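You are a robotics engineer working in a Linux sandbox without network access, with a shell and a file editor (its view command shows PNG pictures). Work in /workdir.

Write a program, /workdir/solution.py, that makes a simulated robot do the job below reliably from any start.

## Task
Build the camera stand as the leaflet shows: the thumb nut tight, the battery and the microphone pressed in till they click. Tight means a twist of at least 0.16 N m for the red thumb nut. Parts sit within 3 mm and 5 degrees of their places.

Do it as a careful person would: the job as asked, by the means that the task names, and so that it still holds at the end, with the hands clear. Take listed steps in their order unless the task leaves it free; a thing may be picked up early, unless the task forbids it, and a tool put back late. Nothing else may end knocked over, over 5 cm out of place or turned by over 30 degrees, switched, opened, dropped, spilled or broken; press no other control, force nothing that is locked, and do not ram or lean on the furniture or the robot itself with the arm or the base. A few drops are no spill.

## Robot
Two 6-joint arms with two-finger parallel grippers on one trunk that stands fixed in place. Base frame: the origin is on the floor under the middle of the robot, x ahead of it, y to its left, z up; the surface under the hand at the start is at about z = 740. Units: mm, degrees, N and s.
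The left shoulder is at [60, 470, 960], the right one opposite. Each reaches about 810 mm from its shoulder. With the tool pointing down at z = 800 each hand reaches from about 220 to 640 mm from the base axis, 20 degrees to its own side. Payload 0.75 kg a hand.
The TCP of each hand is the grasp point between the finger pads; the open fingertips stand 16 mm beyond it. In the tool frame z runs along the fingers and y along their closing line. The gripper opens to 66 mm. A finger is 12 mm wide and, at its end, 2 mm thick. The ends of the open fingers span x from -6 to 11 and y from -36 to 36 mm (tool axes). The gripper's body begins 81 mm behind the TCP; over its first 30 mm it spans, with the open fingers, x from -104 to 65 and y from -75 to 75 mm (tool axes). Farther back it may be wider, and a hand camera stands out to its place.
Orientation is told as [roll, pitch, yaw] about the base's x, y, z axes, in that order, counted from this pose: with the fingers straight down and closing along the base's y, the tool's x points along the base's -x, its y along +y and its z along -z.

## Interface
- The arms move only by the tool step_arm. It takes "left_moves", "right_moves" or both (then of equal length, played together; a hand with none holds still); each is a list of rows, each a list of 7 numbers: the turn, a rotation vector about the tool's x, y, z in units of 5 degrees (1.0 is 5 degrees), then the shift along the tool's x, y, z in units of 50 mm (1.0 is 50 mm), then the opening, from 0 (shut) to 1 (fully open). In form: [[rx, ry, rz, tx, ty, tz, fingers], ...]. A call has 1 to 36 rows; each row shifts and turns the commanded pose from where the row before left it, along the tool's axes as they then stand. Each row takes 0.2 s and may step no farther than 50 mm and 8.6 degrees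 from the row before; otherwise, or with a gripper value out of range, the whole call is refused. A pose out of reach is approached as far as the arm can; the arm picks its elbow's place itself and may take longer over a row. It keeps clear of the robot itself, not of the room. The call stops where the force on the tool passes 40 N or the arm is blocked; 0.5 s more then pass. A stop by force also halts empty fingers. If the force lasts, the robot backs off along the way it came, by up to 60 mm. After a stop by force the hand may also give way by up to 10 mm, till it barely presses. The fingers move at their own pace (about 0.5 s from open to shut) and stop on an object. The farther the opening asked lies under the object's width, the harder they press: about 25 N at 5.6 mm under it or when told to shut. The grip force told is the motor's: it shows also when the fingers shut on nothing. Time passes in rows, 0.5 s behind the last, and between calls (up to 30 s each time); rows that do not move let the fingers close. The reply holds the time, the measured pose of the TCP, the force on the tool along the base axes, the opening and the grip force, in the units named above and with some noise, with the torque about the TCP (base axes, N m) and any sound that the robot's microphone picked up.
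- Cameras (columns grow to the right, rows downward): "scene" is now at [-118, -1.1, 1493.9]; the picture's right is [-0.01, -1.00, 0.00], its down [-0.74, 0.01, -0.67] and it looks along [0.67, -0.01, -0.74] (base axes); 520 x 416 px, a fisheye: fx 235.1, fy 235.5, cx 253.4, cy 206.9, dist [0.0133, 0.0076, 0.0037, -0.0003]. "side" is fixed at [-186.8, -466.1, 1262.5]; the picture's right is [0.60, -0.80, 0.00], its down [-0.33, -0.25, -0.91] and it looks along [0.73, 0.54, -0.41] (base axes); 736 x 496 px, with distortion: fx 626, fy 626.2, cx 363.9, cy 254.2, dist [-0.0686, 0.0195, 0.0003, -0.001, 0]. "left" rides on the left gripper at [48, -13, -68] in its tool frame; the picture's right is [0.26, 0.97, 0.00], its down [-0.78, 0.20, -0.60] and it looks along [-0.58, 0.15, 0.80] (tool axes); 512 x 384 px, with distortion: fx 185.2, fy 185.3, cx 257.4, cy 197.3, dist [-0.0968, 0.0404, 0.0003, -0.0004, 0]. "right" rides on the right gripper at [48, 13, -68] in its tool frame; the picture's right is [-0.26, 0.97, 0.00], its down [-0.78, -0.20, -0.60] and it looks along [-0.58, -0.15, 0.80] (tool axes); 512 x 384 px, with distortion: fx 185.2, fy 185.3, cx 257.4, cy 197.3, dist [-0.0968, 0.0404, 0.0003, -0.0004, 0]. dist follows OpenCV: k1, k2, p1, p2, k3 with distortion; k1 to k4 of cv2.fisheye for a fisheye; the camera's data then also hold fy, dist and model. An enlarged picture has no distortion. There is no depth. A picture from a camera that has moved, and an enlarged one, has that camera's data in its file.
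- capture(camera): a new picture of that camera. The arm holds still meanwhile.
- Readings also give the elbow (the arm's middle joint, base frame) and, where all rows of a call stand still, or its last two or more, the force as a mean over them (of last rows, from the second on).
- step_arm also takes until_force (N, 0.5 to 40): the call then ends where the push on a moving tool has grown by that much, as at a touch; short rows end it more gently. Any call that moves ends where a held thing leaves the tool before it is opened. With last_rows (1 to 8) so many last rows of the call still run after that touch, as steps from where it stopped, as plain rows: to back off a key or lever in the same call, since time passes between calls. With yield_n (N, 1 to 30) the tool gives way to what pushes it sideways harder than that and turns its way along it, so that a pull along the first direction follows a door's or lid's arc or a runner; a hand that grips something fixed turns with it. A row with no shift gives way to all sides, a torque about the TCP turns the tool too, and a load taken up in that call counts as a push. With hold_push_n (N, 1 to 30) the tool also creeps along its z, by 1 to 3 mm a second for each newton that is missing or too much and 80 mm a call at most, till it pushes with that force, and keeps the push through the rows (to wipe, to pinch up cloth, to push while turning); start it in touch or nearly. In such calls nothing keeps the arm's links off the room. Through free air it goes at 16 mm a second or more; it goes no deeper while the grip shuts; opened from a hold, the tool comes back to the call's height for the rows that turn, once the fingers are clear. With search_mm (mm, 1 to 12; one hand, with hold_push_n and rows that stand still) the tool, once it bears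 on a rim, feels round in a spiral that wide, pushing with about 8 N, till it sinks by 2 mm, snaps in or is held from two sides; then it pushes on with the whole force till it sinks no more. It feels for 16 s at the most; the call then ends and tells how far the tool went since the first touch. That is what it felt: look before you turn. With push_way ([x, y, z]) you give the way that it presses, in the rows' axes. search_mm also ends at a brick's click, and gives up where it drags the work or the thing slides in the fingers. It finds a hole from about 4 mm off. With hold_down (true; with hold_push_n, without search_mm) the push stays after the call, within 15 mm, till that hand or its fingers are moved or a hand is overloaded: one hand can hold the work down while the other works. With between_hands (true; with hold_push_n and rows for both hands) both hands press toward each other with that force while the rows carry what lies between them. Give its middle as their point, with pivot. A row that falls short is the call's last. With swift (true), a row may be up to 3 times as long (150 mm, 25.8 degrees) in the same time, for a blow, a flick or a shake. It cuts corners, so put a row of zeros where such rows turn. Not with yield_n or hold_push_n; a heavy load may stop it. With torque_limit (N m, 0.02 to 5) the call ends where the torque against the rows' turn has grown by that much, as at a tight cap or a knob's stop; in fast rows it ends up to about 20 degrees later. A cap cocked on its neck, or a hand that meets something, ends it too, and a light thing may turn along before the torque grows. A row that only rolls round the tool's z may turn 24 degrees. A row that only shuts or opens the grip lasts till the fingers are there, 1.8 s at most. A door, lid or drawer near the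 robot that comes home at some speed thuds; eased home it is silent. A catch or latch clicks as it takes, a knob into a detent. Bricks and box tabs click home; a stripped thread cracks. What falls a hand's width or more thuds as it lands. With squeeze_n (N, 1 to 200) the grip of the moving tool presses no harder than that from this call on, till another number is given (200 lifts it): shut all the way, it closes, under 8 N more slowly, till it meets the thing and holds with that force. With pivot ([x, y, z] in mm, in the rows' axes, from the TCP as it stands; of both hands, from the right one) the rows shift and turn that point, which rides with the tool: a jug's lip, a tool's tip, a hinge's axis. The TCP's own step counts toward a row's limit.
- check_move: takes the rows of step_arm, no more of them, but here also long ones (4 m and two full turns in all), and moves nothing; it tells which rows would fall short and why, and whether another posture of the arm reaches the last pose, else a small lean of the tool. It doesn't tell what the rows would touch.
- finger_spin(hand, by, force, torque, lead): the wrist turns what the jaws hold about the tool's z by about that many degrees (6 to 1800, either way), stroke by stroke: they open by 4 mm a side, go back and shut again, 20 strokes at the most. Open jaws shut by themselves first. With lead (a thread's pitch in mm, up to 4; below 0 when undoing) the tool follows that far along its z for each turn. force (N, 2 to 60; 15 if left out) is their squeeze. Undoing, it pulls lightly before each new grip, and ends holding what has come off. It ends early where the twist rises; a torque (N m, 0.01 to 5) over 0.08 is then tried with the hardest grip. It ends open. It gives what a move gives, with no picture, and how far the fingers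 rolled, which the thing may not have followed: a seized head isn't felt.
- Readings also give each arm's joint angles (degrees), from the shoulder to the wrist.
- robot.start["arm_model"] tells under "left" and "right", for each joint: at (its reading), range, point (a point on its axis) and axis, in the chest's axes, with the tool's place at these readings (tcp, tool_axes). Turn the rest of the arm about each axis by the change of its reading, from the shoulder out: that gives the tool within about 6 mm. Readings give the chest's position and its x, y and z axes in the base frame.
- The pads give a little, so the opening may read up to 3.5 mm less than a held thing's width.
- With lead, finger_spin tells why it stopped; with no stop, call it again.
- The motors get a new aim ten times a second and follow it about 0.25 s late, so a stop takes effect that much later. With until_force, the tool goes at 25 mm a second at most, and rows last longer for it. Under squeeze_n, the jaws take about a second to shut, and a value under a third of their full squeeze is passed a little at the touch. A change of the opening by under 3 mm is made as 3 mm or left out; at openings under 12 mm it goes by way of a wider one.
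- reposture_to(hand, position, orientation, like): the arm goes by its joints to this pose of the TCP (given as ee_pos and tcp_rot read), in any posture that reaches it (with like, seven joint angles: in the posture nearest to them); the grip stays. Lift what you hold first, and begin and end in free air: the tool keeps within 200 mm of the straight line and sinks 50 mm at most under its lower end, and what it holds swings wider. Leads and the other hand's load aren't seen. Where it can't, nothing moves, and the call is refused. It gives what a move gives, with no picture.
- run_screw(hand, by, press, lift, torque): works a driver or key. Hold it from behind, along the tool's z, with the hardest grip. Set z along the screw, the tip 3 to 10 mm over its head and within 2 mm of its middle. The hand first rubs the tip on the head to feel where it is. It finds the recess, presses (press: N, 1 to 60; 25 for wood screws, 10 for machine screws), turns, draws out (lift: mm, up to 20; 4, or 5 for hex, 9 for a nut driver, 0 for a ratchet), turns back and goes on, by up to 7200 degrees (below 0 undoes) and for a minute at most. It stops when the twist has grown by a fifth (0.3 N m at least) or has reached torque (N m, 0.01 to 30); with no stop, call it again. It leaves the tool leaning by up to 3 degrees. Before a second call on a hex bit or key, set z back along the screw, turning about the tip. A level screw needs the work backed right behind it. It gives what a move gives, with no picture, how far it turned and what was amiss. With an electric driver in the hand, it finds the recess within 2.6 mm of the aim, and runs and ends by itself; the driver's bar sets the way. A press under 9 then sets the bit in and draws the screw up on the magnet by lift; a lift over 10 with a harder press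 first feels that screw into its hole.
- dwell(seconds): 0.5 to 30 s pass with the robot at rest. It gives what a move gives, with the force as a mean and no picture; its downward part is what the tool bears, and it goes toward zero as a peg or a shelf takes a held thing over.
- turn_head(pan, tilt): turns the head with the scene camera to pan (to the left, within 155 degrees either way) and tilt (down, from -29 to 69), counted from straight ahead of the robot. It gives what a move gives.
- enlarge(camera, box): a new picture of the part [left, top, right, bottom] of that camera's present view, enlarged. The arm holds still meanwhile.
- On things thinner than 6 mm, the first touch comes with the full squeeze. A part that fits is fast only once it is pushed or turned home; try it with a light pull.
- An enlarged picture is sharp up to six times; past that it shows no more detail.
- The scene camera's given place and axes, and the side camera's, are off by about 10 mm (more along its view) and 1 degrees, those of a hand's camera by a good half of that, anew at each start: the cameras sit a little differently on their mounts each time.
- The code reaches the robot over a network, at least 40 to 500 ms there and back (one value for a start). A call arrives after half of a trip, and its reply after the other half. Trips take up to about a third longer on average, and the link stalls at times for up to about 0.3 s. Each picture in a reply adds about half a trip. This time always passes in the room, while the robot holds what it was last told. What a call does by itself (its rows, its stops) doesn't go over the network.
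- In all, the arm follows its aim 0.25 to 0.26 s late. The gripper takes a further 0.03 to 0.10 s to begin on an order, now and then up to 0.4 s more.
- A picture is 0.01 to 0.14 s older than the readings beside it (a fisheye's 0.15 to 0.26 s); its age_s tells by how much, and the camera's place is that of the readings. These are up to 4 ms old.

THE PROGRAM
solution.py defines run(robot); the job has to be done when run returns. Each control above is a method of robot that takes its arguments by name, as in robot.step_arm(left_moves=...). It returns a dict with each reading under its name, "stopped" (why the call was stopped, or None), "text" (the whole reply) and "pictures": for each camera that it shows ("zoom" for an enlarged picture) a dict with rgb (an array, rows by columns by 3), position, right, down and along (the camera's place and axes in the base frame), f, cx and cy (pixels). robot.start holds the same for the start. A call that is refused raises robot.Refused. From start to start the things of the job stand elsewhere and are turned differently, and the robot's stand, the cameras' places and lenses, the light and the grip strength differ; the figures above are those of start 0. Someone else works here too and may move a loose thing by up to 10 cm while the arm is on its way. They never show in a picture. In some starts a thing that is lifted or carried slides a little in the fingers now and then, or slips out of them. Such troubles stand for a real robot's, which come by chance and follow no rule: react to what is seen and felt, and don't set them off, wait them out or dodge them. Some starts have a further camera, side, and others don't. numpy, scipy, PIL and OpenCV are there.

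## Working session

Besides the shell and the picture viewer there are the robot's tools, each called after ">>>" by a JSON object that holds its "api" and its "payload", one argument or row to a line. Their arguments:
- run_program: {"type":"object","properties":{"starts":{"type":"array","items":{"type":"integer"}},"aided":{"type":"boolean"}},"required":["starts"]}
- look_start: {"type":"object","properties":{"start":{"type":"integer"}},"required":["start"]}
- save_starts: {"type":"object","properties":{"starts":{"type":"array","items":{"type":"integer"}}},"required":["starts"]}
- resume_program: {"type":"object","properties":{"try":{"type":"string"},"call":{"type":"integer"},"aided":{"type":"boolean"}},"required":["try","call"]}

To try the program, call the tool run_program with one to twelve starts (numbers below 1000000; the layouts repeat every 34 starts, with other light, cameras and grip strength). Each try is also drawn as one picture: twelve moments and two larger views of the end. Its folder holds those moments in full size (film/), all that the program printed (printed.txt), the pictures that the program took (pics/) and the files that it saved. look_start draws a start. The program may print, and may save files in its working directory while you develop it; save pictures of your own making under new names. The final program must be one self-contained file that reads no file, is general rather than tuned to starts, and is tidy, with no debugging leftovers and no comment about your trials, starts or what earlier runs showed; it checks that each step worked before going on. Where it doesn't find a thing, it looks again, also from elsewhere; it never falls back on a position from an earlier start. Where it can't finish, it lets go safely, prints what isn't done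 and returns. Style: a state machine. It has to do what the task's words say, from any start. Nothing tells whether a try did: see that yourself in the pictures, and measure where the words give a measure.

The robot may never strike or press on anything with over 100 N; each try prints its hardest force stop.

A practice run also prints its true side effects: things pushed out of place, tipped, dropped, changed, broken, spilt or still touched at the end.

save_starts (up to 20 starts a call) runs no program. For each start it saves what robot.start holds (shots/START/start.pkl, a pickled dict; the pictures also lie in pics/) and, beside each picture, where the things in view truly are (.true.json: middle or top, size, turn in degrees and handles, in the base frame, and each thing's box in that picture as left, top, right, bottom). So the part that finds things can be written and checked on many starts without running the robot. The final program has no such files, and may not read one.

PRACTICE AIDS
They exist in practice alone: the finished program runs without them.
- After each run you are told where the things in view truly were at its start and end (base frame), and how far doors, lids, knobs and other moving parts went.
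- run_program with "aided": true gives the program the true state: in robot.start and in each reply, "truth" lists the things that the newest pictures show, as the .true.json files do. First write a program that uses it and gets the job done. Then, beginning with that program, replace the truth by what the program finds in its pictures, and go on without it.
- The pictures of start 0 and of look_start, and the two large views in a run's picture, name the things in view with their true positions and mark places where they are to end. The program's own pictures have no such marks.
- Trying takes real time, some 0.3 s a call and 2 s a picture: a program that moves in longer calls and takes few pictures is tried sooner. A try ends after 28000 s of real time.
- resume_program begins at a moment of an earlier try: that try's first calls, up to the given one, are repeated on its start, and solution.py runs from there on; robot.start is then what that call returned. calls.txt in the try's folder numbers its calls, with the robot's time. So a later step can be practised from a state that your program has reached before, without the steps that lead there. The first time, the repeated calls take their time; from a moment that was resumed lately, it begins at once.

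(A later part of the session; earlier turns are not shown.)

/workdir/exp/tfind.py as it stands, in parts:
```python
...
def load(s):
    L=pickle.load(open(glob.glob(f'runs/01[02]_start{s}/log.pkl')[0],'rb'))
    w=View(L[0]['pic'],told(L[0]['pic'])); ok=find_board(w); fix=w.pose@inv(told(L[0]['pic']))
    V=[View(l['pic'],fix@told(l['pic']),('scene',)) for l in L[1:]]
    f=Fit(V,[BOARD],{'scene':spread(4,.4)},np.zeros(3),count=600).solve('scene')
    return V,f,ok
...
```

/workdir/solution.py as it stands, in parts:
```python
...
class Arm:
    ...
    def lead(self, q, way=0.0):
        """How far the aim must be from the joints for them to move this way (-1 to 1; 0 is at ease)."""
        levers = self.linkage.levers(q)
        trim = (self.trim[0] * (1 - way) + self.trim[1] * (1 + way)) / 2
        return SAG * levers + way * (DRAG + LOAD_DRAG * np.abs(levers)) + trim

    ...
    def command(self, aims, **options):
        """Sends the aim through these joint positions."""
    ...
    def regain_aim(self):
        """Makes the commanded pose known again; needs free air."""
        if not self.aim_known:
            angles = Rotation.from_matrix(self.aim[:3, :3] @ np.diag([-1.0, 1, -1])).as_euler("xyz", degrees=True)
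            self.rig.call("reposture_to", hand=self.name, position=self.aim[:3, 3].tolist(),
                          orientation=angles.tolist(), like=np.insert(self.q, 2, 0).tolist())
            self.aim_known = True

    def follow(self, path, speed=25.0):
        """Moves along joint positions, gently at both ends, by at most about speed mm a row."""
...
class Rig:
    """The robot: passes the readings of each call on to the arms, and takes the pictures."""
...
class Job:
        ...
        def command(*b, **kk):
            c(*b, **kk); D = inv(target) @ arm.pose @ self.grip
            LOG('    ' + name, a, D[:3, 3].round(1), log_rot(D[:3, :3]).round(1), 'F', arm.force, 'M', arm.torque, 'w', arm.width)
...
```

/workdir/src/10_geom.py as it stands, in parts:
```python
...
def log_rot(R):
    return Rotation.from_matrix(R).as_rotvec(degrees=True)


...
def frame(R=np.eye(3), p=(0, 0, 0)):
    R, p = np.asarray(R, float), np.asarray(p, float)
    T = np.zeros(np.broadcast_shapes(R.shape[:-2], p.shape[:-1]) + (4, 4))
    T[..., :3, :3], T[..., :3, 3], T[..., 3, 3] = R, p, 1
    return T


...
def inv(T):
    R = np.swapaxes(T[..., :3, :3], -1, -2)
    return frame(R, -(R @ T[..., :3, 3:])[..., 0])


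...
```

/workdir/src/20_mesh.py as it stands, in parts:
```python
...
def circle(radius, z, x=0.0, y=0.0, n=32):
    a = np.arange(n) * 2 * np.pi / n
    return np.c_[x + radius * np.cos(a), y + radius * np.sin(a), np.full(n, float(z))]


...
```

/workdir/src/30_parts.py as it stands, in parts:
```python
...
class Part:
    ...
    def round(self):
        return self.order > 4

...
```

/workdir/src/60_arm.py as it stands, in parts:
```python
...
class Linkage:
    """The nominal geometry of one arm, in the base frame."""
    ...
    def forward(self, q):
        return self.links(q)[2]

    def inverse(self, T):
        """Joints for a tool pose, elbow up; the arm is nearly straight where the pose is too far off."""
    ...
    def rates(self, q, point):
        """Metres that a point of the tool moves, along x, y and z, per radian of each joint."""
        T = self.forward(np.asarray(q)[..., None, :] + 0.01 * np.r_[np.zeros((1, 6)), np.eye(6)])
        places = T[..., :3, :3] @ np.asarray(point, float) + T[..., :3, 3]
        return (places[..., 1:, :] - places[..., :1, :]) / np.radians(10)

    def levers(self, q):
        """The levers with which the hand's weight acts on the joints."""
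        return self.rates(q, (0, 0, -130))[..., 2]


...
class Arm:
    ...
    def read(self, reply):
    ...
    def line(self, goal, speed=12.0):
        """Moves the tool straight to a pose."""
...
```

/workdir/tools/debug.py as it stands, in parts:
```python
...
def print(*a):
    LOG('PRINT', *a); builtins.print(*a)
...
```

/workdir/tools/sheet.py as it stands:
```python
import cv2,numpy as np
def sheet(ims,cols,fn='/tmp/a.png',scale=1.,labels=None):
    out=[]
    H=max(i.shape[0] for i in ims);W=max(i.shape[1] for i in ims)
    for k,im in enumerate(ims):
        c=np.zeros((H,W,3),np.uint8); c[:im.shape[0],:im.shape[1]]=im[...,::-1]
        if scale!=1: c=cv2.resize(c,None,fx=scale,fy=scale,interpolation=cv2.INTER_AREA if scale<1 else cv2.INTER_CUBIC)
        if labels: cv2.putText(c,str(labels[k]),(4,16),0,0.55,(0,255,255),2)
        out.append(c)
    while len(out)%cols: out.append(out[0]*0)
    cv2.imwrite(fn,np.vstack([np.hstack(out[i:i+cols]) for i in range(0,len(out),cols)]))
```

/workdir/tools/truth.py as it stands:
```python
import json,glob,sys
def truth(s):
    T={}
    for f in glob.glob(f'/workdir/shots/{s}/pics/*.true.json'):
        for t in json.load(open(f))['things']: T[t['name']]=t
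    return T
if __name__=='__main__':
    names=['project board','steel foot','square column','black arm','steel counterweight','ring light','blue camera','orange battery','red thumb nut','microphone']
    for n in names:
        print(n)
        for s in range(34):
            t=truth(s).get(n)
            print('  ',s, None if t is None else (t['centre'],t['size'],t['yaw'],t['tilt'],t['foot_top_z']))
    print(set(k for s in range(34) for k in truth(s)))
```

```bash
cd /workdir; sed -n '/== plan battery/,/== plan arm/p' runs/014_start0/log.txt | grep -v 'weigh#0' | cut -c1-230
```

```text
  94.2   85 == plan battery call 24
  94.2   85   move left w 26 final tilts 6 8 [ 15.  25. 114.   8.  39. -99.] [40. 54. 57. -7. 63. 42.]
  94.2   85 == reach battery call 24
 128.2  100   fit#18 hand[-0.1 -1.5  1.1 -0.5  0.3  0.1] brd 0.81/3559
 128.2  100   weigh#19 battery 0.67 [-96.2 352.4  11.9] t0.7 y-107 moved 3.0 2.1
 139.9  106   settle l from [-1.3  0.4 -2.6  0.1  0.4  0.1] to [ 0.1  0.1 -0.7  0.1  0.   0.3] calls 6 w 46.9
 139.9  107   fit#20 hand[-0.4  0.2 -0.5  0.   0.1 -0. ] brd 0.80/3029
 139.9  108   weigh#21 battery 0.56 [-95.9 352.4  10.8] t0.8 y-107 moved 1.1 1.0
 146.0  111   settle l from [-0.5  0.  -0.8  0.2 -0.2 -0.3] to [ 0.9  0.3 -0.7 -0.1 -0.4  0.1] calls 2 w 46.9
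 146.0  111 == grasp battery call 36
 149.8  113 == carry battery call 38
 160.7  124   fit#22 hand[ 1.   0.8 -1.5  0.2  0.3  0. ] scene[ 0.1  0.6 -0.1 -0.   0.1 -0. ] grip[ 0.9 -0.8 -1.1 -0.1 -0.5  0.3] brd 0.72/6781 batt 0.76/1539
 160.7  124   held: off [-0.6  2.1 30.6] [0.6 0.4 0.2] grip [-0.6 -0.7  1.2  0.1 -0.5 -0.3] w 25.2
 160.7  124 == fit battery call 41
 174.9  133   settle l from [ 0.2  0.4 -0.5  0.3 -0.1  0. ] to [ 0.5 -1.2  1.  -0.2 -0.3 -0.3] calls 8 w 25.2
 174.9  137   fit#23 hand[-0.2 -0.  -0.1  0.1  0.   0. ] scene[ 0.1  0.9  0.  -0.   0.1 -0. ] brd 0.71/6429 batt 0.76/1526
 174.9  137   held: off [-0.9  1.2 12.9] [0.3 0.4 0.3] grip [-0.6 -0.9  1.1  0.  -0.4 -0.4] w 25.2
 188.7  145   settle l from [ 0.  -0.4  0.2 -0.1 -0.2 -0.2] to [ 0.2  0.1 -0.   0.1 -0.1 -0.1] calls 8 w 25.2
 188.7  149   fit#24 hand[-0.1 -0.   0.3 -0.   0.1 -0.1] scene[-0.2  0.5 -0.1 -0.   0.  -0. ] grip[ 0.3  0.3 -0.3 -0.1 -0.1 -0. ] brd 0.73/6453 batt 0.76/1536
 188.7  149   held: off [-0.   0.1 13.9] [-0.2  0.  -0. ] grip [-0.8 -0.6  1.5  0.1 -0.5 -0.4] w 25.2
 201.6  158   settle l from [ 0.  -0.2 -0.9  0.2 -0.   0. ] to [-0.2  0.1 -1.2  0.   0.   0.2] calls 8 w 25.2
 202.6  159     lower (-4,) [ 0.5 -0.4 13.2] [-0.1 -0.2 -0.1] F [ 0.6 -0.5  1.6] M [0.06 0.11 0.  ] w 25.2
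 203.7  159     lower (-4,) [-1.1  0.6  9.8] [0.1 0.2 0.1] F [-8.3  6.   0.6] M [-0.13 -0.18 -0.07] w 25.2
 204.8  160     lower (-4,) [-1.2  0.3  9.2] [0.1 0.3 0. ] F [-6.8  6.5  1.2] M [0.16 0.13 0.01] w 25.2
 205.8  162     lower (-4,) [-0.6  0.   8.7] [0.1 0.2 0. ] F [-3.   0.7  2.3] M [0.13 0.17 0.02] w 25.2
 206.9  164     lower (-4,) [-0.7  0.2  6.1] [ 0.1  0.3 -0. ] F [-3.7  2.9  2.1] M [0.11 0.17 0.04] w 25.2
 208.0  166     lower (-4,) [-0.1 -0.6  5.7] [ 0. -0. -0.] F [ 8.5 -5.8 -4.5] M [ 0.08  0.12 -0.01] w 25.2
 209.2  167     lower (-4,) [-0.4 -0.1  2.6] [ 0.1 -0.  -0.1] F [-4.2  2.6  1.6] M [ 0.01 -0.06 -0.01] w 25.2
 210.2  169     lower (-4,) [-0.3 -0.2  2.5] [ 0.  -0.   0.1] F [-5.   2.8  1.9] M [0.19 0.16 0.02] w 25.2
 211.3  171     lower (-4,) [-0.1 -0.4  2.4] [ 0.  -0.   0.1] F [-5.7  4.7  5. ] M [0.22 0.18 0.02] w 25.2
 212.3  172     lower (-4,) [ 0.  -0.6  2.3] [-0.1 -0.1 -0. ] F [-8.9  7.2  6.6] M [ 0.03 -0.03 -0.04] w 25.2
 212.3  172 == fasten battery call 77
 213.8  175     push (3,) [-0.3 -0.3  2.3] [0.  0.1 0.1] F [-6.5  4.8  5.8] M [-0.18 -0.14 -0.02] w 25.2
 215.3  177     push (6,) [ 0.1 -0.4  2.2] [-0.3 -0.   0. ] F [ 2.5 -1.8 12.8] M [0.07 0.16 0.02] w 25.2
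 216.8  179     push (10,) [-0.5 -0.2  2.2] [0.  0.3 0.1] F [-2.6  3.1 13.9] M [-0.13 -0.14 -0.03] w 25.2
 218.2  181     push (15,) [-0.7 -0.   2.3] [-0.3 -0.   0. ] F [10.7 -7.6  7.5] M [ 0.08  0.09 -0.04] w 25.2
 219.7  184     ! step_arm None ['heard: snap']
 219.7  184     push (20,) [-0.7 -0.1  1. ] [-0.5  0.2  0. ] F [ 3.1 -0.5 19.5] M [0.14 0.   0.  ] w 25.2
 221.2  186     push (25,) [-0.8 -0.1  0.9] [-0.5  0.3  0.1] F [ 6.8 -3.7 26.3] M [0.04 0.24 0.  ] w 25.2
 222.5  193   fit#25 hand[ 0.3  0.1 -0.1  0.1  0.1 -0.1] scene[-0.3  0.3  0.1 -0.  -0.   0. ] grip[-0.2  0.4  0.1  0.8 -0.   0.7] brd 0.74/6350 batt 0.71/1203
 222.5  193   held: off [-0.8  0.5  1.3] [0.4 0.2 0.7] grip [-0.7 -0.5  1.4 -0.8 -0.6 -0.9] w 25.2
 229.5  198 == survey battery call 86
 241.7  210   survey#26
 241.7  210 == plan column call 89
 241.7  210   move left w 20 final tilts 22 22 [13. 29. 86. -9. 41. 17.] [ 49.  49.  49. -20.  67.  53.]
 241.7  210 == reach column call 89
 255.1  218   fit#27 hand[ 2.2  1.4 -0.1 -0.1 -0.  -0.2] brd 0.75/1710
 255.1  219   weigh#28 column 0.51 [ 73.9 362.4   7.6] t1.1 y1 moved 1.8 1.7
 268.4  225   settle l from [-0.7  1.1 -2.2  0.1  0.4  0.2] to [ 0.3  0.2 -0.  -0.1 -0.2  0.5] calls 7 w 40.2
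 268.4  227   fit#29 hand[ 0.4 -0.2  0.2 -0.   0.3 -0.1] brd 0.74/1863
 268.4  227   weigh#30 column 0.55 [ 75.8 363.2   8.9] t0.4 y2 moved 2.4 0.8
 273.3  229   settle l from [-0.  -0.2 -0.7 -0.  -0.1  0.1] to [-0.2  0.8 -2.3  0.1 -0.2  0.1] calls 1 w 40.2
 273.3  229 == grasp column call 101
 277.4  233 == carry column call 103
 284.8  243   fit#31 hand[ 0.4 -0.8 -0.2  0.1 -0.2  0.1] scene[ 0.1  0.5  0.3 -0.1  0.1 -0. ] grip[ 0.7 -0.2 -2.1 -0.3 -0.6  3.5] brd 0.67/7149 batt 0.71/1023 colu 0.62/1548
 284.8  243   held: off [ 1.  -0.9 59. ] [ 0.1 -0.9  3.7] grip [ 1.4  0.4  1.7 -1.  -0.6 -3.3] w 19.5
 284.8  243 == fit column call 105
 290.1  246   settle l from [-0.1 -0.1  0.2 -0.1 -0.2  0. ] to [-0.1 -0.2 -1.3 -0.1 -0.2  0. ] calls 1 w 19.5
 290.1  250   fit#32 scene[-0.3  0.1  0.1 -0.1  0.1 -0. ] grip[ 0.4 -0.4 -0.2  0.   0.   0.4] brd 0.67/7223 batt 0.70/1060 colu 0.62/1529
 290.1  250   held: off [-0.1  0.2 39.2] [0.1 0.2 0.5] grip [ 1.1  0.1  2.1 -1.2 -0.6 -3.7] w 19.5
 295.2  252   settle l from [-0.2 -0.  -2.2 -0.1 -0.2 -0.5] to [ 0.5 -0.  -0.9 -0.1 -0.4 -0.3] calls 2 w 19.5
 296.2  253     lower (-4,) [-0.4 -0.5 36. ] [-0.   0.1 -0.1] F [ 11.2 -13.2  -1.4] M [0.19 0.07 0.05] w 19.5
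 297.3  254     lower (-4,) [-0.5 -0.4 34.1] [-0.  -0.  -0.3] F [ 11.5 -13.6  -1.1] M [0.15 0.1  0.07] w 19.5
 298.3  255     lower (-4,) [ 0.6  0.8 34.3] [-0.   0.1 -0. ] F [-7.2  7.8 -2.6] M [-0.1  -0.13 -0.08] w 19.5
 299.4  256     lower (-4,) [ 0.8  0.3 31.2] [ 0.1 -0.1 -0. ] F [ 1.1 -2.6  5.4] M [0.25 0.36 0.06] w 19.5
 300.4  258     lower (-4,) [ 1.   0.1 31.2] [-0.3 -0.   0.1] F [ 10.6 -12.   -1.3] M [0.1  0.02 0.01] w 19.5
 301.7  260     lower (-4,) [ 1.   0.4 31.2] [-0.  -0.1  0.2] F [-4.7  5.3 -1.2] M [-0.07 -0.07 -0.02] w 19.5
 302.9  262     lower (-4,) [ 3.2 -1.2 30.9] [-0.5 -0.6  0. ] F [ 2.9 -3.2  9.8] M [0.3  0.25 0.1 ] w 19.5
 302.9  262 == fasten column call 116
 304.4  264     push (3,) [ 1.2  0.  30.8] [-0.2  0.1  0.3] F [-2.1  1.9  2.9] M [ 0.   -0.21  0.01] w 19.5
 305.9  266     push (6,) [-0.7  0.7 31.1] [-0.5  0.2  0.4] F [ 10.7 -10.8   3.4] M [ 0.11 -0.16  0.12] w 19.5
 306.9  272   fit#33 hand[ 0.4 -0.2 -0.3 -0.  -0.1 -0. ] scene[ 0.1  0.4  0.2 -0.1  0.1 -0.1] grip[-3.8 -1.2  0.3 -0.5  1.9 -0.7] brd 0.68/7218 batt 0.70/1066 colu 0.58/1367
 306.9  272   held: off [-4.4 -0.3 31.2] [-0.9  2.1 -0.3] grip [ 0.7 -0.1  2.1 -0.4  1.3 -3.3] w 19.5
 313.9  277 == survey column call 121
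 327.1  289   survey#34
 327.1  289 == plan arm call 124
```

View /workdir/runs/014_start0/film.png

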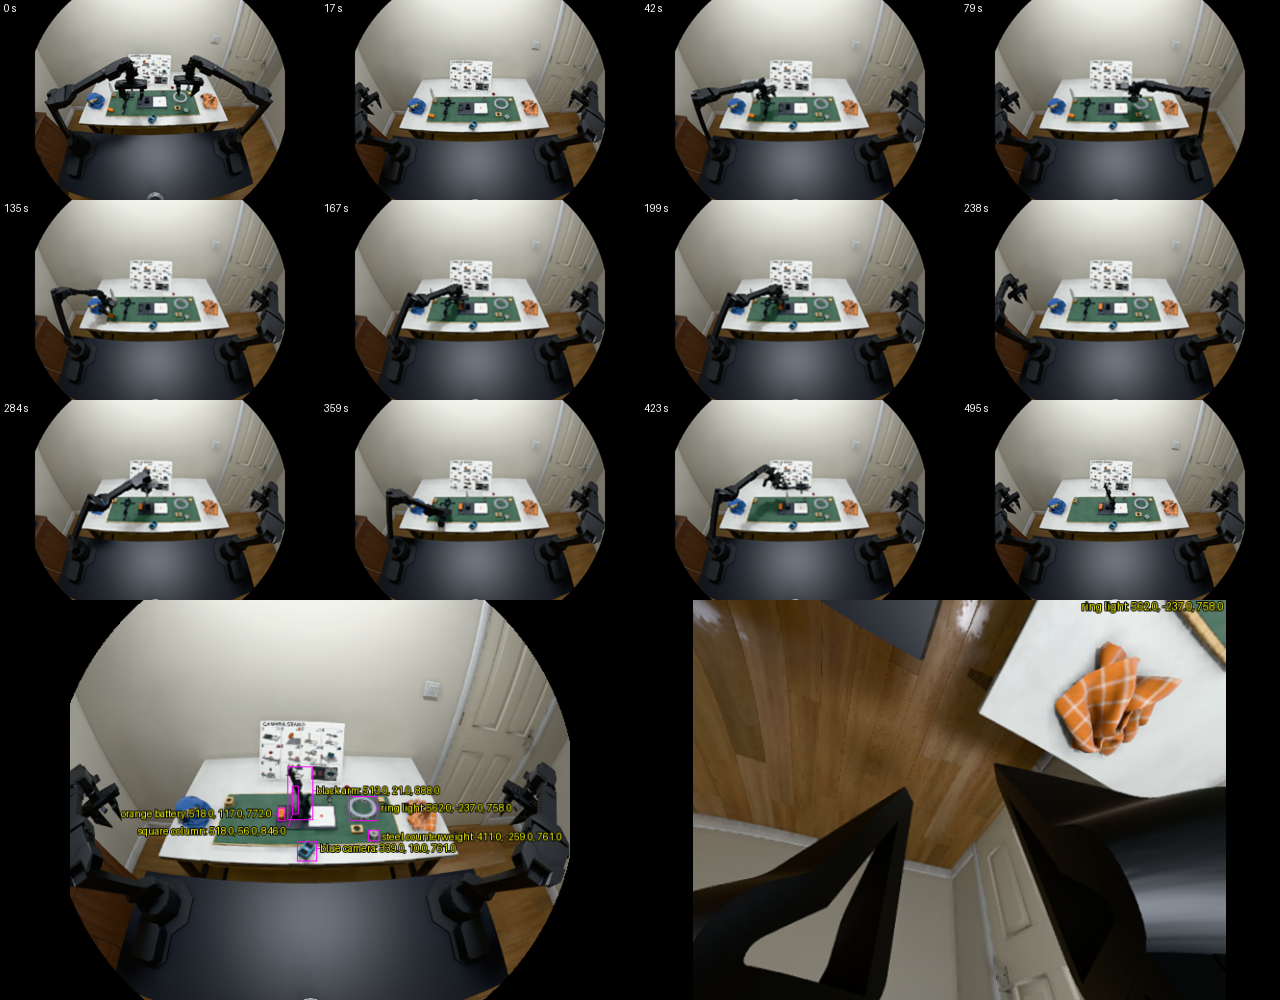

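```bash
cd /workdir; cat > /tmp/t.py <<'E'
exec(open('/workdir/tools/dev.py').read())
D=pickle.load(open('runs/008_start0/log.pkl','rb')); L=Linkage(-1); q0=D[0]['q']
def rd(r): return L.inverse(frame(Rotation.from_euler('xyz',r['left_tcp_rot'],degrees=True).as_matrix()@np.diag([-1.,1,-1]),r['left_ee_pos']))
print(q0, L.levers(q0))
for d in D[:48]: print('%-6s %5.1f'%(d['tag'],(d['q']-q0)[0]), (d['q']-rd(d['r'])).round(2), d['r']['time_s'])
E
python3 /tmp/t.py
```

```text
[42.99 36.54 77.99 -0.65 40.47  1.39] [ 0.   -0.53 -0.3  -0.   -0.03  0.  ]
sync     0.0 [ 0.01 -0.37 -0.33  0.04 -0.09 -0.12] 3.1
ramp     0.2 [ 0.18 -0.27 -0.23  0.07  0.11 -0.  ] 4.1
ramp     0.4 [-0.01 -0.36 -0.18  0.48  0.13 -0.32] 5.9
ramp     0.6 [ 0.12 -0.33 -0.3   0.27  0.34 -0.16] 7.0
ramp     0.8 [ 0.08 -0.53 -0.24  0.23 -0.2  -0.01] 8.5
ramp     1.0 [ 0.09 -0.41 -0.04  0.23 -0.02  0.16] 9.6
ramp     1.2 [ 0.27 -0.32 -0.23 -0.28  0.2   0.48] 11.2
ramp     1.4 [ 0.31 -0.39 -0.19 -0.14  0.15  0.47] 12.2
ramp     1.6 [ 0.08 -0.42 -0.07  0.24  0.15  0.12] 13.8
ramp     1.4 [-0.11 -0.61 -0.34  0.03 -0.08 -0.06] 14.9
ramp     1.2 [-0.13 -0.76 -0.61  0.04 -0.18  0.04] 16.4
ramp     1.0 [-0.1  -1.01 -0.66 -0.17 -0.39  0.16] 17.5
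ramp     0.8 [-0.14 -1.23 -0.71 -0.27 -0.23  0.04] 19.1
ramp     0.6 [-0.14 -1.31 -0.69 -0.3  -0.28 -0.  ] 20.1
ramp     0.4 [-0.27 -1.55 -0.73  0.12 -0.31 -0.13] 21.7
ramp     0.2 [-0.19 -1.72 -0.73  0.09 -0.24 -0.19] 22.7
ramp     0.0 [-0.16 -1.88 -0.6  -0.23 -0.41 -0.08] 24.3
ramp    -0.2 [-0.08 -2.   -0.57 -0.27 -0.53 -0.14] 25.3
ramp    -0.4 [-0.25 -2.23 -0.58  0.05 -0.5  -0.34] 26.9
ramp    -0.6 [-0.19 -2.31 -0.58  0.26 -0.52 -0.53] 27.9
ramp    -0.8 [-0.16 -2.29 -0.56 -0.14 -0.44 -0.28] 29.5
ramp    -1.0 [-0.27 -2.38 -0.32  0.25 -0.5  -0.67] 30.8
ramp    -1.2 [-0.19 -2.34 -0.49 -0.14 -0.44  0.16] 32.4
ramp    -1.4 [-0.08 -2.22 -0.67 -0.25 -0.27  0.16] 33.4
ramp    -1.6 [-0.11 -2.29 -0.5  -0.25 -0.37  0.12] 35.0
ramp    -1.4 [ 0.06 -2.09 -0.29  0.28  0.02  0.03] 36.1
ramp    -1.2 [ 0.13 -1.8  -0.13  0.15  0.16  0.1 ] 37.6
ramp    -1.0 [ 0.12 -1.63 -0.07  0.18  0.21  0.08] 38.7
ramp    -0.8 [ 0.09 -1.41 -0.07  0.29  0.09  0.06] 40.2
ramp    -0.6 [ 0.19 -1.19 -0.17 -0.08  0.17  0.44] 41.3
ramp    -0.4 [ 0.05 -1.   -0.05  0.25  0.24  0.14] 42.9
ramp    -0.2 [ 0.13 -0.78  0.05  0.27 -0.17  0.28] 44.0
ramp     0.0 [-0.03 -0.61 -0.1   0.31  0.   -0.27] 45.5
creep    2.0 [-0.18 -0.4   0.12  0.37  0.08 -0.13] 46.6
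creep    1.0 [-0.04 -1.36 -0.68  0.08 -0.32 -0.55] 47.7
creep    0.0 [-0.21 -2.13 -0.83  0.25 -0.34 -0.5 ] 48.8
dwell    0.0 [-0.17 -2.04 -0.77  0.17 -0.3  -0.31] 50.7
dwell    0.0 [-0.15 -1.92 -0.62  0.17 -0.26 -0.29] 55.5
dwell    0.0 [-0.14 -1.66 -0.47  0.17 -0.27 -0.27] 66.4
dither   0.0 [-0.   -1.48 -0.45  0.01 -0.01  0.18] 70.4
dither   1.3 [-0.03 -1.14 -0.35  0.06  0.03  0.03] 74.8
dither  -0.7 [-0.06 -1.15 -0.39  0.07 -0.26  0.15] 79.1
dither  -1.2 [-0.06 -1.27 -0.32  0.42 -0.26 -0.43] 83.5
dither   1.8 [-0.1  -1.29 -0.33  0.36 -0.01 -0.25] 87.8
dither   0.1 [-0.   -1.23 -0.29  0.08 -0.02  0.1 ] 92.2
dither  -1.8 [-0.08 -1.27 -0.28  0.49 -0.19 -0.32] 96.5
dither   0.4 [-0.01 -1.15 -0.26  0.08 -0.15 -0.13] 100.9
slow    -2.1 [-0.23 -0.35 -0.58  0.35 -0.22  0.08] 103.5
```

View /workdir/runs/014_start0/o/032_fit.jpg

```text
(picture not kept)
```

```bash
cd /workdir; cat > /tmp/t.py <<'E'
exec(open('/workdir/tools/dev.py').read())
D=pickle.load(open('runs/008_start0/log.pkl','rb')); L=Linkage(-1); q0=D[0]['q']
def rT(r): return frame(Rotation.from_euler('xyz',r['left_tcp_rot'],degrees=True).as_matrix()@np.diag([-1.,1,-1]),r['left_ee_pos'])
for d in D[:36]:
    T=rT(d['r']); C=L.forward(d['q']); E=inv(C)@T; qr=np.delete(d['r']['left_joint angles'],2)
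    print('%5.1f'%((d['q']-q0)[0]), (d['q']-qr).round(1), (L.inverse(T)-qr).round(2), 'tool',E[:3,3].round(1),log_rot(E[:3,:3]).round(2), d['r']['left_force'],d['r']['left_torque'])
E
python3 /tmp/t.py
```

```text
  0.0 [-0.  -0.4 -0.3  0.1 -0.2 -0.1] [-0.02  0.01  0.03  0.02 -0.13  0.01] tool [5.  0.2 4.3] [-0.04  0.8  -0.09] [-1.4, 0.9, 2.3] [-0.01, -0.03, -0.03]
  0.2 [ 0.2 -0.3 -0.2 -0.  -0.   0.1] [ 0.01  0.01  0.03 -0.11 -0.13  0.09] tool [2.9 2.  3.1] [-0.13  0.4  -0.11] [0.5, 0.1, 2.9] [0.02, 0.01, -0.01]
  0.4 [-0.  -0.4 -0.2  0.4  0.2 -0.2] [-0.   -0.01 -0.03 -0.13  0.04  0.11] tool [2.9 1.1 3.6] [-0.32  0.39  0.05] [0.0, 0.1, 2.7] [-0.1, -0.13, -0.01]
  0.6 [ 0.1 -0.4 -0.3  0.3  0.3 -0.1] [-0.02 -0.03 -0.01 -0.02 -0.07  0.05] tool [2.9 1.9 3.8] [-0.23  0.28 -0.06] [-0.7, 0.9, 1.4] [-0.17, -0.16, 0.05]
  0.8 [ 0.1 -0.6 -0.3  0.3 -0.2 -0. ] [ 0.01 -0.03 -0.06  0.02 -0.02  0.  ] tool [5.5 1.6 5.3] [-0.22  0.97  0.08] [-3.4, 3.4, 1.0] [-0.11, -0.15, -0.01]
  1.0 [ 0.1 -0.4 -0.1  0.3 -0.   0.2] [ 0.    0.05 -0.07  0.02 -0.01  0.03] tool [2.6 1.6 3.6] [-0.21  0.46  0.24] [-1.0, 2.1, 1.8] [-0.12, -0.21, -0.04]
  1.2 [ 0.3 -0.4 -0.2 -0.3  0.2  0.6] [ 0.03 -0.05  0.03 -0.07 -0.03  0.11] tool [2.7 2.2 3.5] [0.07 0.35 0.02] [-0.8, 0.8, 1.9] [-0.11, -0.2, 0.01]
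  1.4 [ 0.3 -0.4 -0.2 -0.   0.1  0.5] [-0.02  0.03 -0.01  0.09 -0.07  0.02] tool [2.9 2.9 4. ] [-0.04  0.43  0.07] [0.4, -0.1, 2.3] [0.03, -0.02, -0.04]
  1.6 [ 0.1 -0.4 -0.1  0.3  0.1  0.1] [ 0.01  0.05 -0.04  0.01 -0.08 -0.03] tool [2.2 1.6 3.8] [-0.21  0.32  0.22] [-0.1, 0.3, 1.9] [-0.08, -0.13, 0.01]
  1.4 [-0.1 -0.6 -0.3  0.1 -0.1 -0. ] [-0.    0.05  0.03  0.02 -0.04  0.05] tool [ 6.3 -0.6  6.3] [-0.04  1.03  0.06] [0.3, -0.3, 1.0] [0.08, 0.15, 0.02]
  1.2 [-0.1 -0.9 -0.5  0.1 -0.2  0.1] [ 0.02 -0.1   0.11  0.01 -0.05  0.05] tool [ 9.5 -0.6  8.5] [-0.06  1.55  0.18] [-0.5, 0.5, 0.3] [0.1, 0.14, -0.03]
  1.0 [-0.1 -1.  -0.7 -0.2 -0.3  0.2] [-0.01  0.05 -0.05 -0.08  0.06  0.03] tool [12.1 -0.8 10.7] [0.05 2.06 0.11] [-2.8, 3.1, -0.7] [0.14, 0.09, -0.04]
  0.8 [-0.1 -1.2 -0.8 -0.2 -0.2  0.1] [ 0.03  0.07 -0.1   0.03 -0.    0.05] tool [13.3 -1.5 12.7] [ 0.14  2.17 -0.04] [-3.0, 1.3, -1.4] [-0.02, 0.09, 0.0]
  0.6 [-0.1 -1.4 -0.5 -0.3 -0.4  0.1] [ 0.03 -0.05  0.18 -0.05 -0.15  0.09] tool [13.8 -1.6 13.2] [ 0.17  2.28 -0.1 ] [-2.4, 1.0, -0.6] [-0.03, 0.04, 0.02]
  0.4 [-0.3 -1.6 -0.7  0.2 -0.3 -0.1] [-0.03 -0.01  0.03  0.04 -0.02  0.02] tool [15.8 -2.1 15.3] [-0.05  2.59  0.22] [-0.5, 0.9, -2.0] [0.14, 0.19, 0.02]
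  0.2 [-0.2 -1.8 -0.7  0.1 -0.3 -0.1] [-0.02 -0.04  0.03 -0.03 -0.08  0.08] tool [16.7 -1.4 16.7] [-0.04  2.7   0.07] [1.2, -0.8, -3.0] [0.1, 0.12, 0.0]
  0.0 [-0.2 -1.9 -0.6 -0.1 -0.4 -0.1] [-0.05  0.02 -0.    0.09 -0.02 -0.03] tool [17.4 -2.  17.6] [ 0.16  2.9  -0.1 ] [0.8, -0.5, -2.5] [0.12, 0.22, 0.06]
 -0.2 [-0.1 -2.1 -0.5 -0.3 -0.6 -0. ] [-0.02 -0.06  0.07 -0.07 -0.1   0.13] tool [18.4 -1.5 18.5] [ 0.17  3.1  -0.26] [1.5, -1.2, -3.0] [0.1, 0.17, 0.02]
 -0.4 [-0.2 -2.2 -0.6  0.1 -0.5 -0.2] [ 0.04  0.07 -0.03  0.01 -0.03  0.13] tool [19.9 -2.6 20.3] [ 0.05  3.3  -0.04] [0.7, -1.8, -4.1] [0.12, 0.18, 0.06]
 -0.6 [-0.2 -2.4 -0.5  0.3 -0.6 -0.4] [-0.01 -0.05  0.08 -0.   -0.11  0.12] tool [20.5 -1.7 20.9] [-0.09  3.4  -0.11] [1.8, -0.9, -4.7] [0.01, 0.09, 0.0]
 -0.8 [-0.1 -2.3 -0.6 -0.  -0.4 -0.3] [ 0.06  0.03 -0.04  0.09  0.02 -0.03] tool [20.2 -2.5 20.7] [ 0.17  3.3  -0.19] [2.6, -1.9, -3.7] [0.08, 0.19, 0.02]
 -1.0 [-0.2 -2.4 -0.3  0.2 -0.5 -0.5] [ 0.06  0.02  0.02 -0.09 -0.03  0.15] tool [19.1 -2.9 20.7] [-0.01  3.19 -0.18] [3.6, -3.7, -3.5] [0.09, 0.13, 0.01]
 -1.2 [-0.2 -2.4 -0.5 -0.  -0.5  0.1] [-0.02 -0.02 -0.01  0.09 -0.09 -0.07] tool [20.1 -3.  20.9] [0.23 3.27 0.28] [2.4, -3.5, -4.2] [0.11, 0.21, 0.05]
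 -1.4 [-0.1 -2.3 -0.7 -0.3 -0.3  0.3] [-0.03 -0.04 -0.03 -0.1  -0.05  0.13] tool [20.3 -2.3 20.4] [0.27 3.16 0.09] [2.5, -2.4, -3.4] [0.18, 0.11, -0.04]
 -1.6 [-0.1 -2.3 -0.5 -0.2 -0.4  0.1] [ 0.    0.03 -0.01  0.01 -0.06 -0.03] tool [19.8 -2.8 20.4] [0.31 3.15 0.09] [1.9, -0.9, -4.4] [0.01, 0.11, 0.08]
 -1.4 [ 0.1 -2.1 -0.2  0.3 -0.1  0.2] [ 0.03  0.03  0.08 -0.02 -0.15  0.15] tool [15.4  0.4 18.3] [-0.13  2.36  0.25] [5.4, -4.7, -2.6] [-0.06, -0.04, 0.04]
 -1.2 [ 0.2 -1.9 -0.   0.1  0.1  0.3] [ 0.06 -0.06  0.13 -0.1  -0.09  0.19] tool [11.8  1.1 15.5] [-0.11  1.77  0.15] [4.5, -4.5, -1.8] [-0.1, -0.17, -0.07]
 -1.0 [ 0.1 -1.7 -0.   0.3  0.2  0.1] [-0.03 -0.03  0.06  0.08 -0.04  0.01] tool [10.   1.2 13.9] [-0.13  1.48  0.14] [3.7, -2.5, -1.1] [-0.2, -0.14, 0.0]
 -0.8 [ 0.1 -1.5 -0.1  0.2  0.1  0.2] [ 0.   -0.05 -0.03 -0.14 -0.02  0.13] tool [ 8.9  1.3 12.1] [-0.21  1.39  0.23] [5.0, -4.9, -0.7] [0.01, -0.08, -0.01]
 -0.6 [ 0.2 -1.3 -0.1 -0.   0.2  0.4] [ 0.   -0.07  0.07  0.04  0.   -0.05] tool [ 8.   1.6 10.6] [-0.02  1.2   0.22] [2.7, -2.7, -0.3] [-0.09, -0.16, 0.0]
 -0.4 [-0.  -1.1  0.1  0.3  0.1  0.1] [-0.06 -0.07  0.14  0.   -0.17 -0.05] tool [5.5 1.  8.6] [-0.18  0.8   0.3 ] [2.9, -1.8, 1.0] [-0.19, -0.16, -0.02]
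 -0.2 [ 0.1 -0.9  0.1  0.3 -0.2  0.4] [-0.04 -0.08  0.05 -0.02 -0.06  0.11] tool [4.9 1.9 6.4] [-0.24  0.9   0.38] [2.8, -1.9, 0.7] [0.03, -0.05, -0.02]
  0.0 [-0.  -0.7 -0.   0.4 -0.1 -0.2] [ 0.02 -0.05  0.09  0.05 -0.13  0.06] tool [4.3 0.4 5.5] [-0.2  0.7  0. ] [1.0, -0.7, 1.0] [-0.02, -0.04, 0.0]
  2.0 [-0.2 -0.4  0.1  0.5  0.1 -0.1] [-0.02  0.03 -0.02  0.08 -0.01  0.02] tool [ 1.1 -0.8  3. ] [-0.21  0.19  0.32] [0.0, -0.2, 2.3] [-0.05, -0.22, -0.04]
  1.0 [-0.  -1.4 -0.6  0.2 -0.4 -0.5] [ 0.03 -0.    0.07  0.07 -0.11  0.04] tool [14.   0.5 13.6] [-0.16  2.35 -0.45] [-1.8, 2.8, -0.9] [0.13, 0.18, 0.04]
  0.0 [-0.2 -2.2 -0.7  0.3 -0.4 -0.4] [ 0.   -0.03  0.13  0.01 -0.09  0.09] tool [20.4 -1.4 20.4] [-0.14  3.3  -0.09] [1.8, -0.5, -3.5] [0.11, 0.16, 0.03]
```

```bash
cd /workdir; cat > /tmp/t.py <<'E'
exec(open('/workdir/tools/dev.py').read())
D=pickle.load(open('runs/008_start0/log.pkl','rb')); L=Linkage(-1); q0=D[0]['q']
def rT(r): return frame(Rotation.from_euler('xyz',r['left_tcp_rot'],degrees=True).as_matrix()@np.diag([-1.,1,-1]),r['left_ee_pos'])
E=[];TAU=[]
for d in D:
    T=rT(d['r']); q=L.inverse(T); W=np.array([log_rot((L.forward(q+.01*e)@inv(T))[:3,:3])/.01 for e in np.eye(6)])
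    tau=L.rates(q,(0,0,0))@d['r']['left_force']+W@d['r']['left_torque']; E.append(d['q']-q); TAU.append(tau)
E=np.array(E);TAU=np.array(TAU)
im=np.full((400,1800,3),255,np.uint8)
for j in range(6):
    e,t=E[:,j],TAU[:,j]; print(j,np.corrcoef(e,t)[0,1].round(2),np.degrees(np.polyfit(e,t,1)[0]).round(1),'resid deg',np.std(e-np.polyval(np.polyfit(t,e,1),t)).round(2),'tau range',t.min().round(2),t.max().round(2))
    for k,(a,b) in enumerate(zip(e,t)):
        cv2.circle(im,(int(300*j+20+260*(a-e.min())/np.ptp(e)),int(380-360*(b-t.min())/np.ptp(t))),3,(255,0,0) if k<9 or 25<=k<33 else (0,0,255) if k<25 else (0,160,0),-1)
sheet([im],1)
E
python3 /tmp/t.py
```

```text
0 -0.21 -23.4 resid deg 0.13 tau range -0.52 0.65
1 -0.89 -93.0 resid deg 0.32 tau range -1.72 2.58
2 -0.77 -187.0 resid deg 0.15 tau range -1.92 1.77
3 -0.36 -8.2 resid deg 0.19 tau range -0.18 0.22
4 -0.54 -72.6 resid deg 0.2 tau range -1.55 0.99
5 -0.3 -2.8 resid deg 0.24 tau range -0.08 0.1
```

View /tmp/a.png

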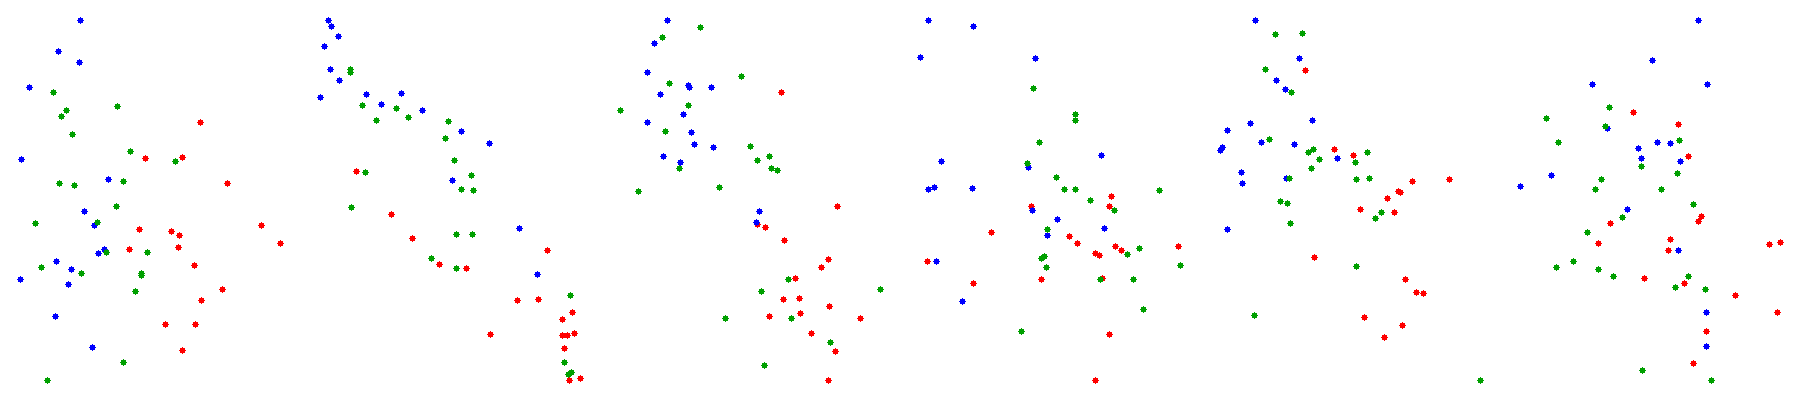

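```bash
cd /workdir; cat > exp/e9.py <<'E'
import pickle
def run(robot):
    rig=Rig(robot); a=rig.arms[0]; D=[]; a.regain_aim(); rng=np.random.default_rng(0)
    q=np.array([45.,35,62,-15,65,45]); a.follow(np.linspace(a.q,q,20))
    def cmd(aim,tag,n=1):
        a.command([aim]*n); D.append((tag,aim.copy(),a.q.copy(),a.force,a.torque,rig.reply['time_s']))
    base=q+a.lead(q); cmd(base,'base'); cmd(base,'base'); 
    for j,step,n in ((0,.04,20),(1,.08,22),(2,.06,20),(4,.06,20),(5,.08,12)):
        for k in list(range(1,n+1))+list(range(n-1,-1,-2)):
            cmd(base+np.eye(6)[j]*step*k,'j%d'%j)
        cmd(base,'back')
    for k in range(10):
        t=base+rng.uniform(-1.5,1.5,6)
        for i in range(3): cmd(t,'rep%d'%i)
    pickle.dump(D,open('log.pkl','wb'))
E
cat src/[0-7]*.py exp/e9.py > solution.py
```

```text
(no output)
```

>>> {"api": "run_program", "payload": {
  "starts": [0]
}}

```text
start 0: the program ran to its end; ended at 195 s after 180 calls; force stops 0; side effects: none; picture: runs/015_start0/film.png
truly, at the start (base frame, mm): square column middle [598.0, 372.0, 836.0], turned -90.0 degrees; black arm middle [521.0, 245.0, 767.0], turned 0.0 degrees; steel counterweight middle [411.0, -259.0, 761.0], turned -30.0 degrees; ring light middle [562.0, -237.0, 758.0], turned -85.0 degrees; blue camera middle [339.0, 10.0, 761.0], turned 144.0 degrees; orange battery middle [427.0, 361.0, 762.0], turned -17.0 degrees; red thumb nut middle [703.0, -186.0, 747.0], turned 23.0 degrees; microphone middle [612.0, -89.0, 761.0], turned 179.0 degrees; steel foot middle [518.0, 13.0, 771.0], turned -90.0 degrees; project board middle [523.0, 10.0, 759.0], turned -90.0 degrees
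truly, at the end (base frame, mm): square column middle [598.0, 372.0, 836.0], turned -90.0 degrees; black arm middle [521.0, 245.0, 767.0], turned 0.0 degrees; steel counterweight middle [411.0, -259.0, 761.0], turned -30.0 degrees; ring light middle [562.0, -237.0, 758.0], turned -85.0 degrees; blue camera middle [339.0, 10.0, 761.0], turned 144.0 degrees; orange battery middle [427.0, 361.0, 762.0], turned -17.0 degrees; red thumb nut middle [703.0, -186.0, 747.0], turned 23.0 degrees; microphone middle [612.0, -89.0, 761.0], turned 179.0 degrees; steel foot middle [518.0, 13.0, 771.0], turned -90.0 degrees; project board middle [523.0, 10.0, 759.0], turned -90.0 degrees; leaflet middle [858.0, 40.0, 873.0], turned -96.0 degrees
```

```bash
cd /workdir; cat > /tmp/t.py <<'E'
exec(open('/workdir/tools/dev.py').read())
D=pickle.load(open('runs/015_start0/log.pkl','rb')); A=np.array([d[1] for d in D]); Q=np.array([d[2] for d in D]); L=Linkage(-1)
im=np.full((900,1800,3),255,np.uint8)
for j in range(6):
    y0=150*j+90
    for X,c in ((A[:,j]-A[0,j],(0,0,255)),(Q[:,j]-Q[1,j],(255,0,0))):
        P=np.c_[np.arange(len(X))*10+10,y0-X*45].astype(np.int32); cv2.polylines(im,[P],False,c,1)
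        for p in P: cv2.circle(im,tuple(map(int,p)),2,c,-1)
    cv2.line(im,(0,y0),(1800,y0),(200,200,200))
sheet([im],1)
for d in D[-12:]: print(d[0],(d[1]-d[2]).round(2))
E
python3 /tmp/t.py
```

```text
rep0 [ 0.04 -0.45  0.45 -0.53 -0.72  0.4 ]
rep1 [ 0.06 -0.42  0.19 -0.35 -0.63  0.29]
rep2 [ 0.07 -0.42  0.11 -0.34 -0.56  0.28]
rep0 [ 0.23 -2.13 -0.56 -0.06 -0.6   0.24]
rep1 [ 0.21 -2.01 -0.59 -0.14 -0.48  0.27]
rep2 [ 0.23 -2.01 -0.46 -0.17 -0.6   0.33]
rep0 [ 0.12 -0.54  0.14 -0.34  0.04  0.08]
rep1 [ 0.11 -0.52 -0.02 -0.19 -0.08  0.07]
rep2 [ 0.13 -0.57  0.03 -0.27 -0.15  0.11]
rep0 [ 0.17 -2.14 -0.61 -0.1  -0.55  0.09]
rep1 [ 0.16 -2.1  -0.45 -0.17 -0.57  0.07]
rep2 [ 0.19 -2.1  -0.35 -0.28 -0.59  0.16]
```

View /tmp/a.png

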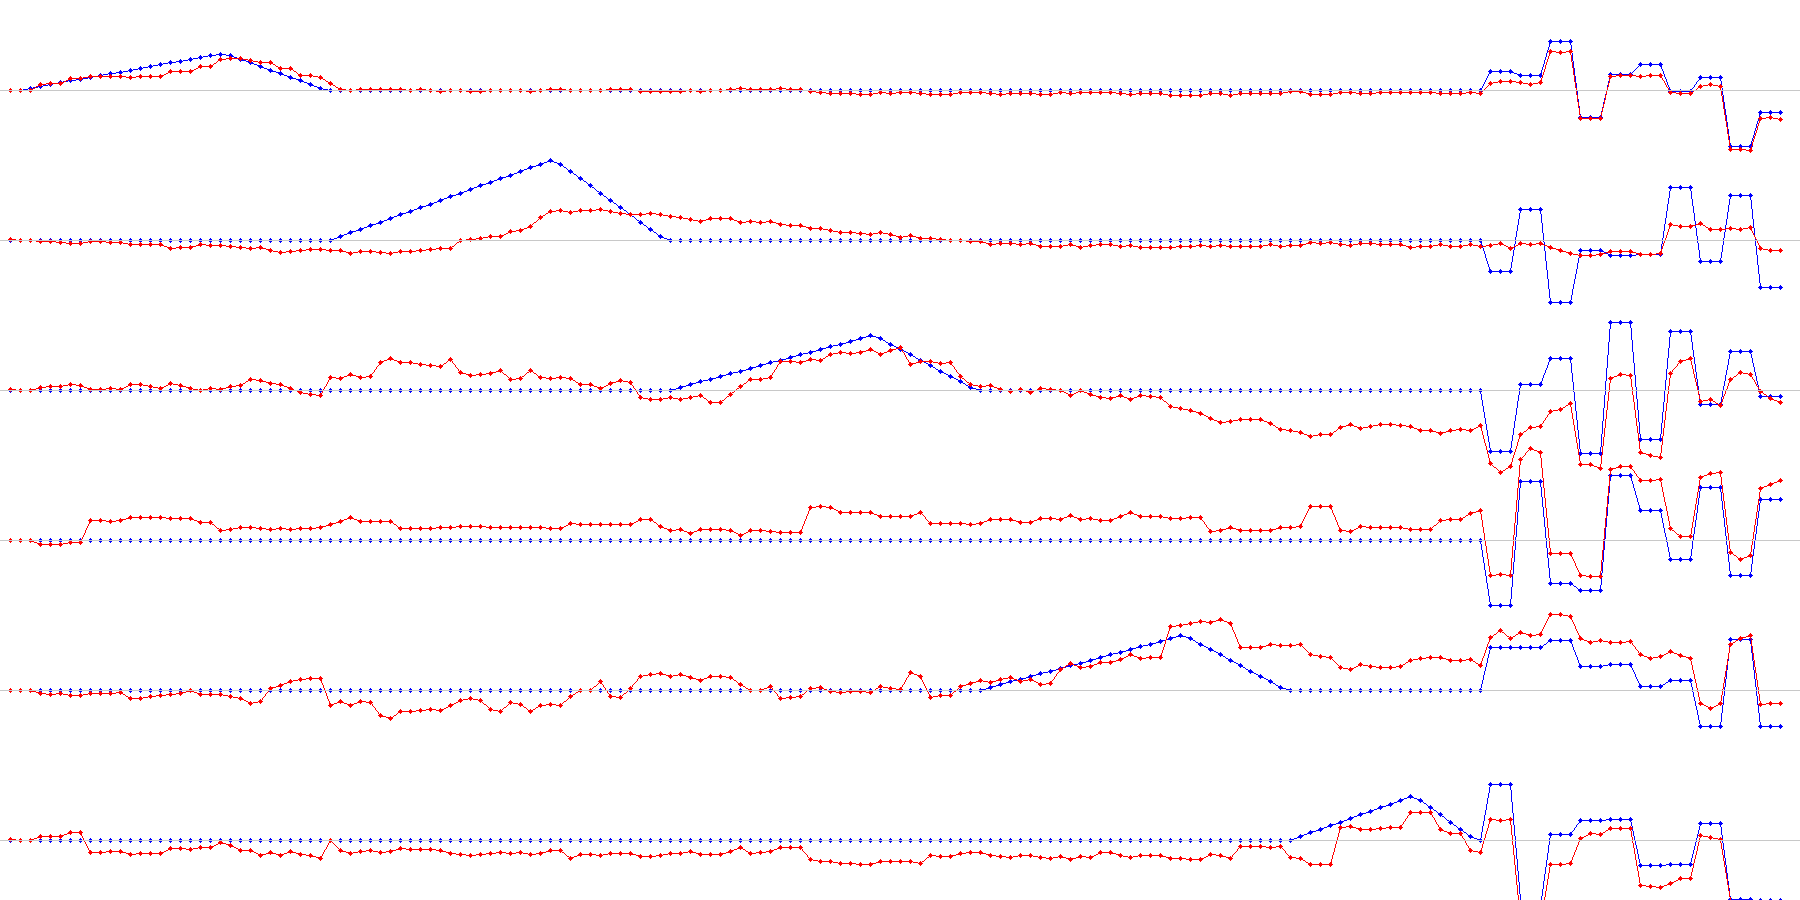

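```bash
cd /workdir; cat > /tmp/t.py <<'E'
exec(open('/workdir/tools/dev.py').read())
D=pickle.load(open('runs/015_start0/log.pkl','rb')); A=np.array([d[1] for d in D]); Q=np.array([d[2] for d in D]); L=Linkage(-1)
def rel(X): 
    T=L.forward(X); E=inv(T[1])@T; return np.c_[E[:,:3,3]/6,log_rot(E[:,:3,:3])]
a,q=rel(A),rel(Q)
im=np.full((900,1800,3),255,np.uint8)
for j in range(6):
    y0=150*j+80
    for X,c in ((a[:,j],(0,0,255)),(q[:,j],(255,0,0))):
        P=np.c_[np.arange(len(X))*10+10,y0-X*45].astype(np.int32); cv2.polylines(im,[P],False,c,1)
        for p in P: cv2.circle(im,tuple(map(int,p)),2,c,-1)
    cv2.line(im,(0,y0),(1800,y0),(200,200,200))
sheet([im],1)
E
python3 /tmp/t.py; sed -n '100,104p' runs/015_start0/calls.txt
```

```text
100 109.5 s step_arm
101 110.5 s step_arm
102 111.6 s step_arm
103 112.6 s step_arm
104 113.7 s step_arm
```

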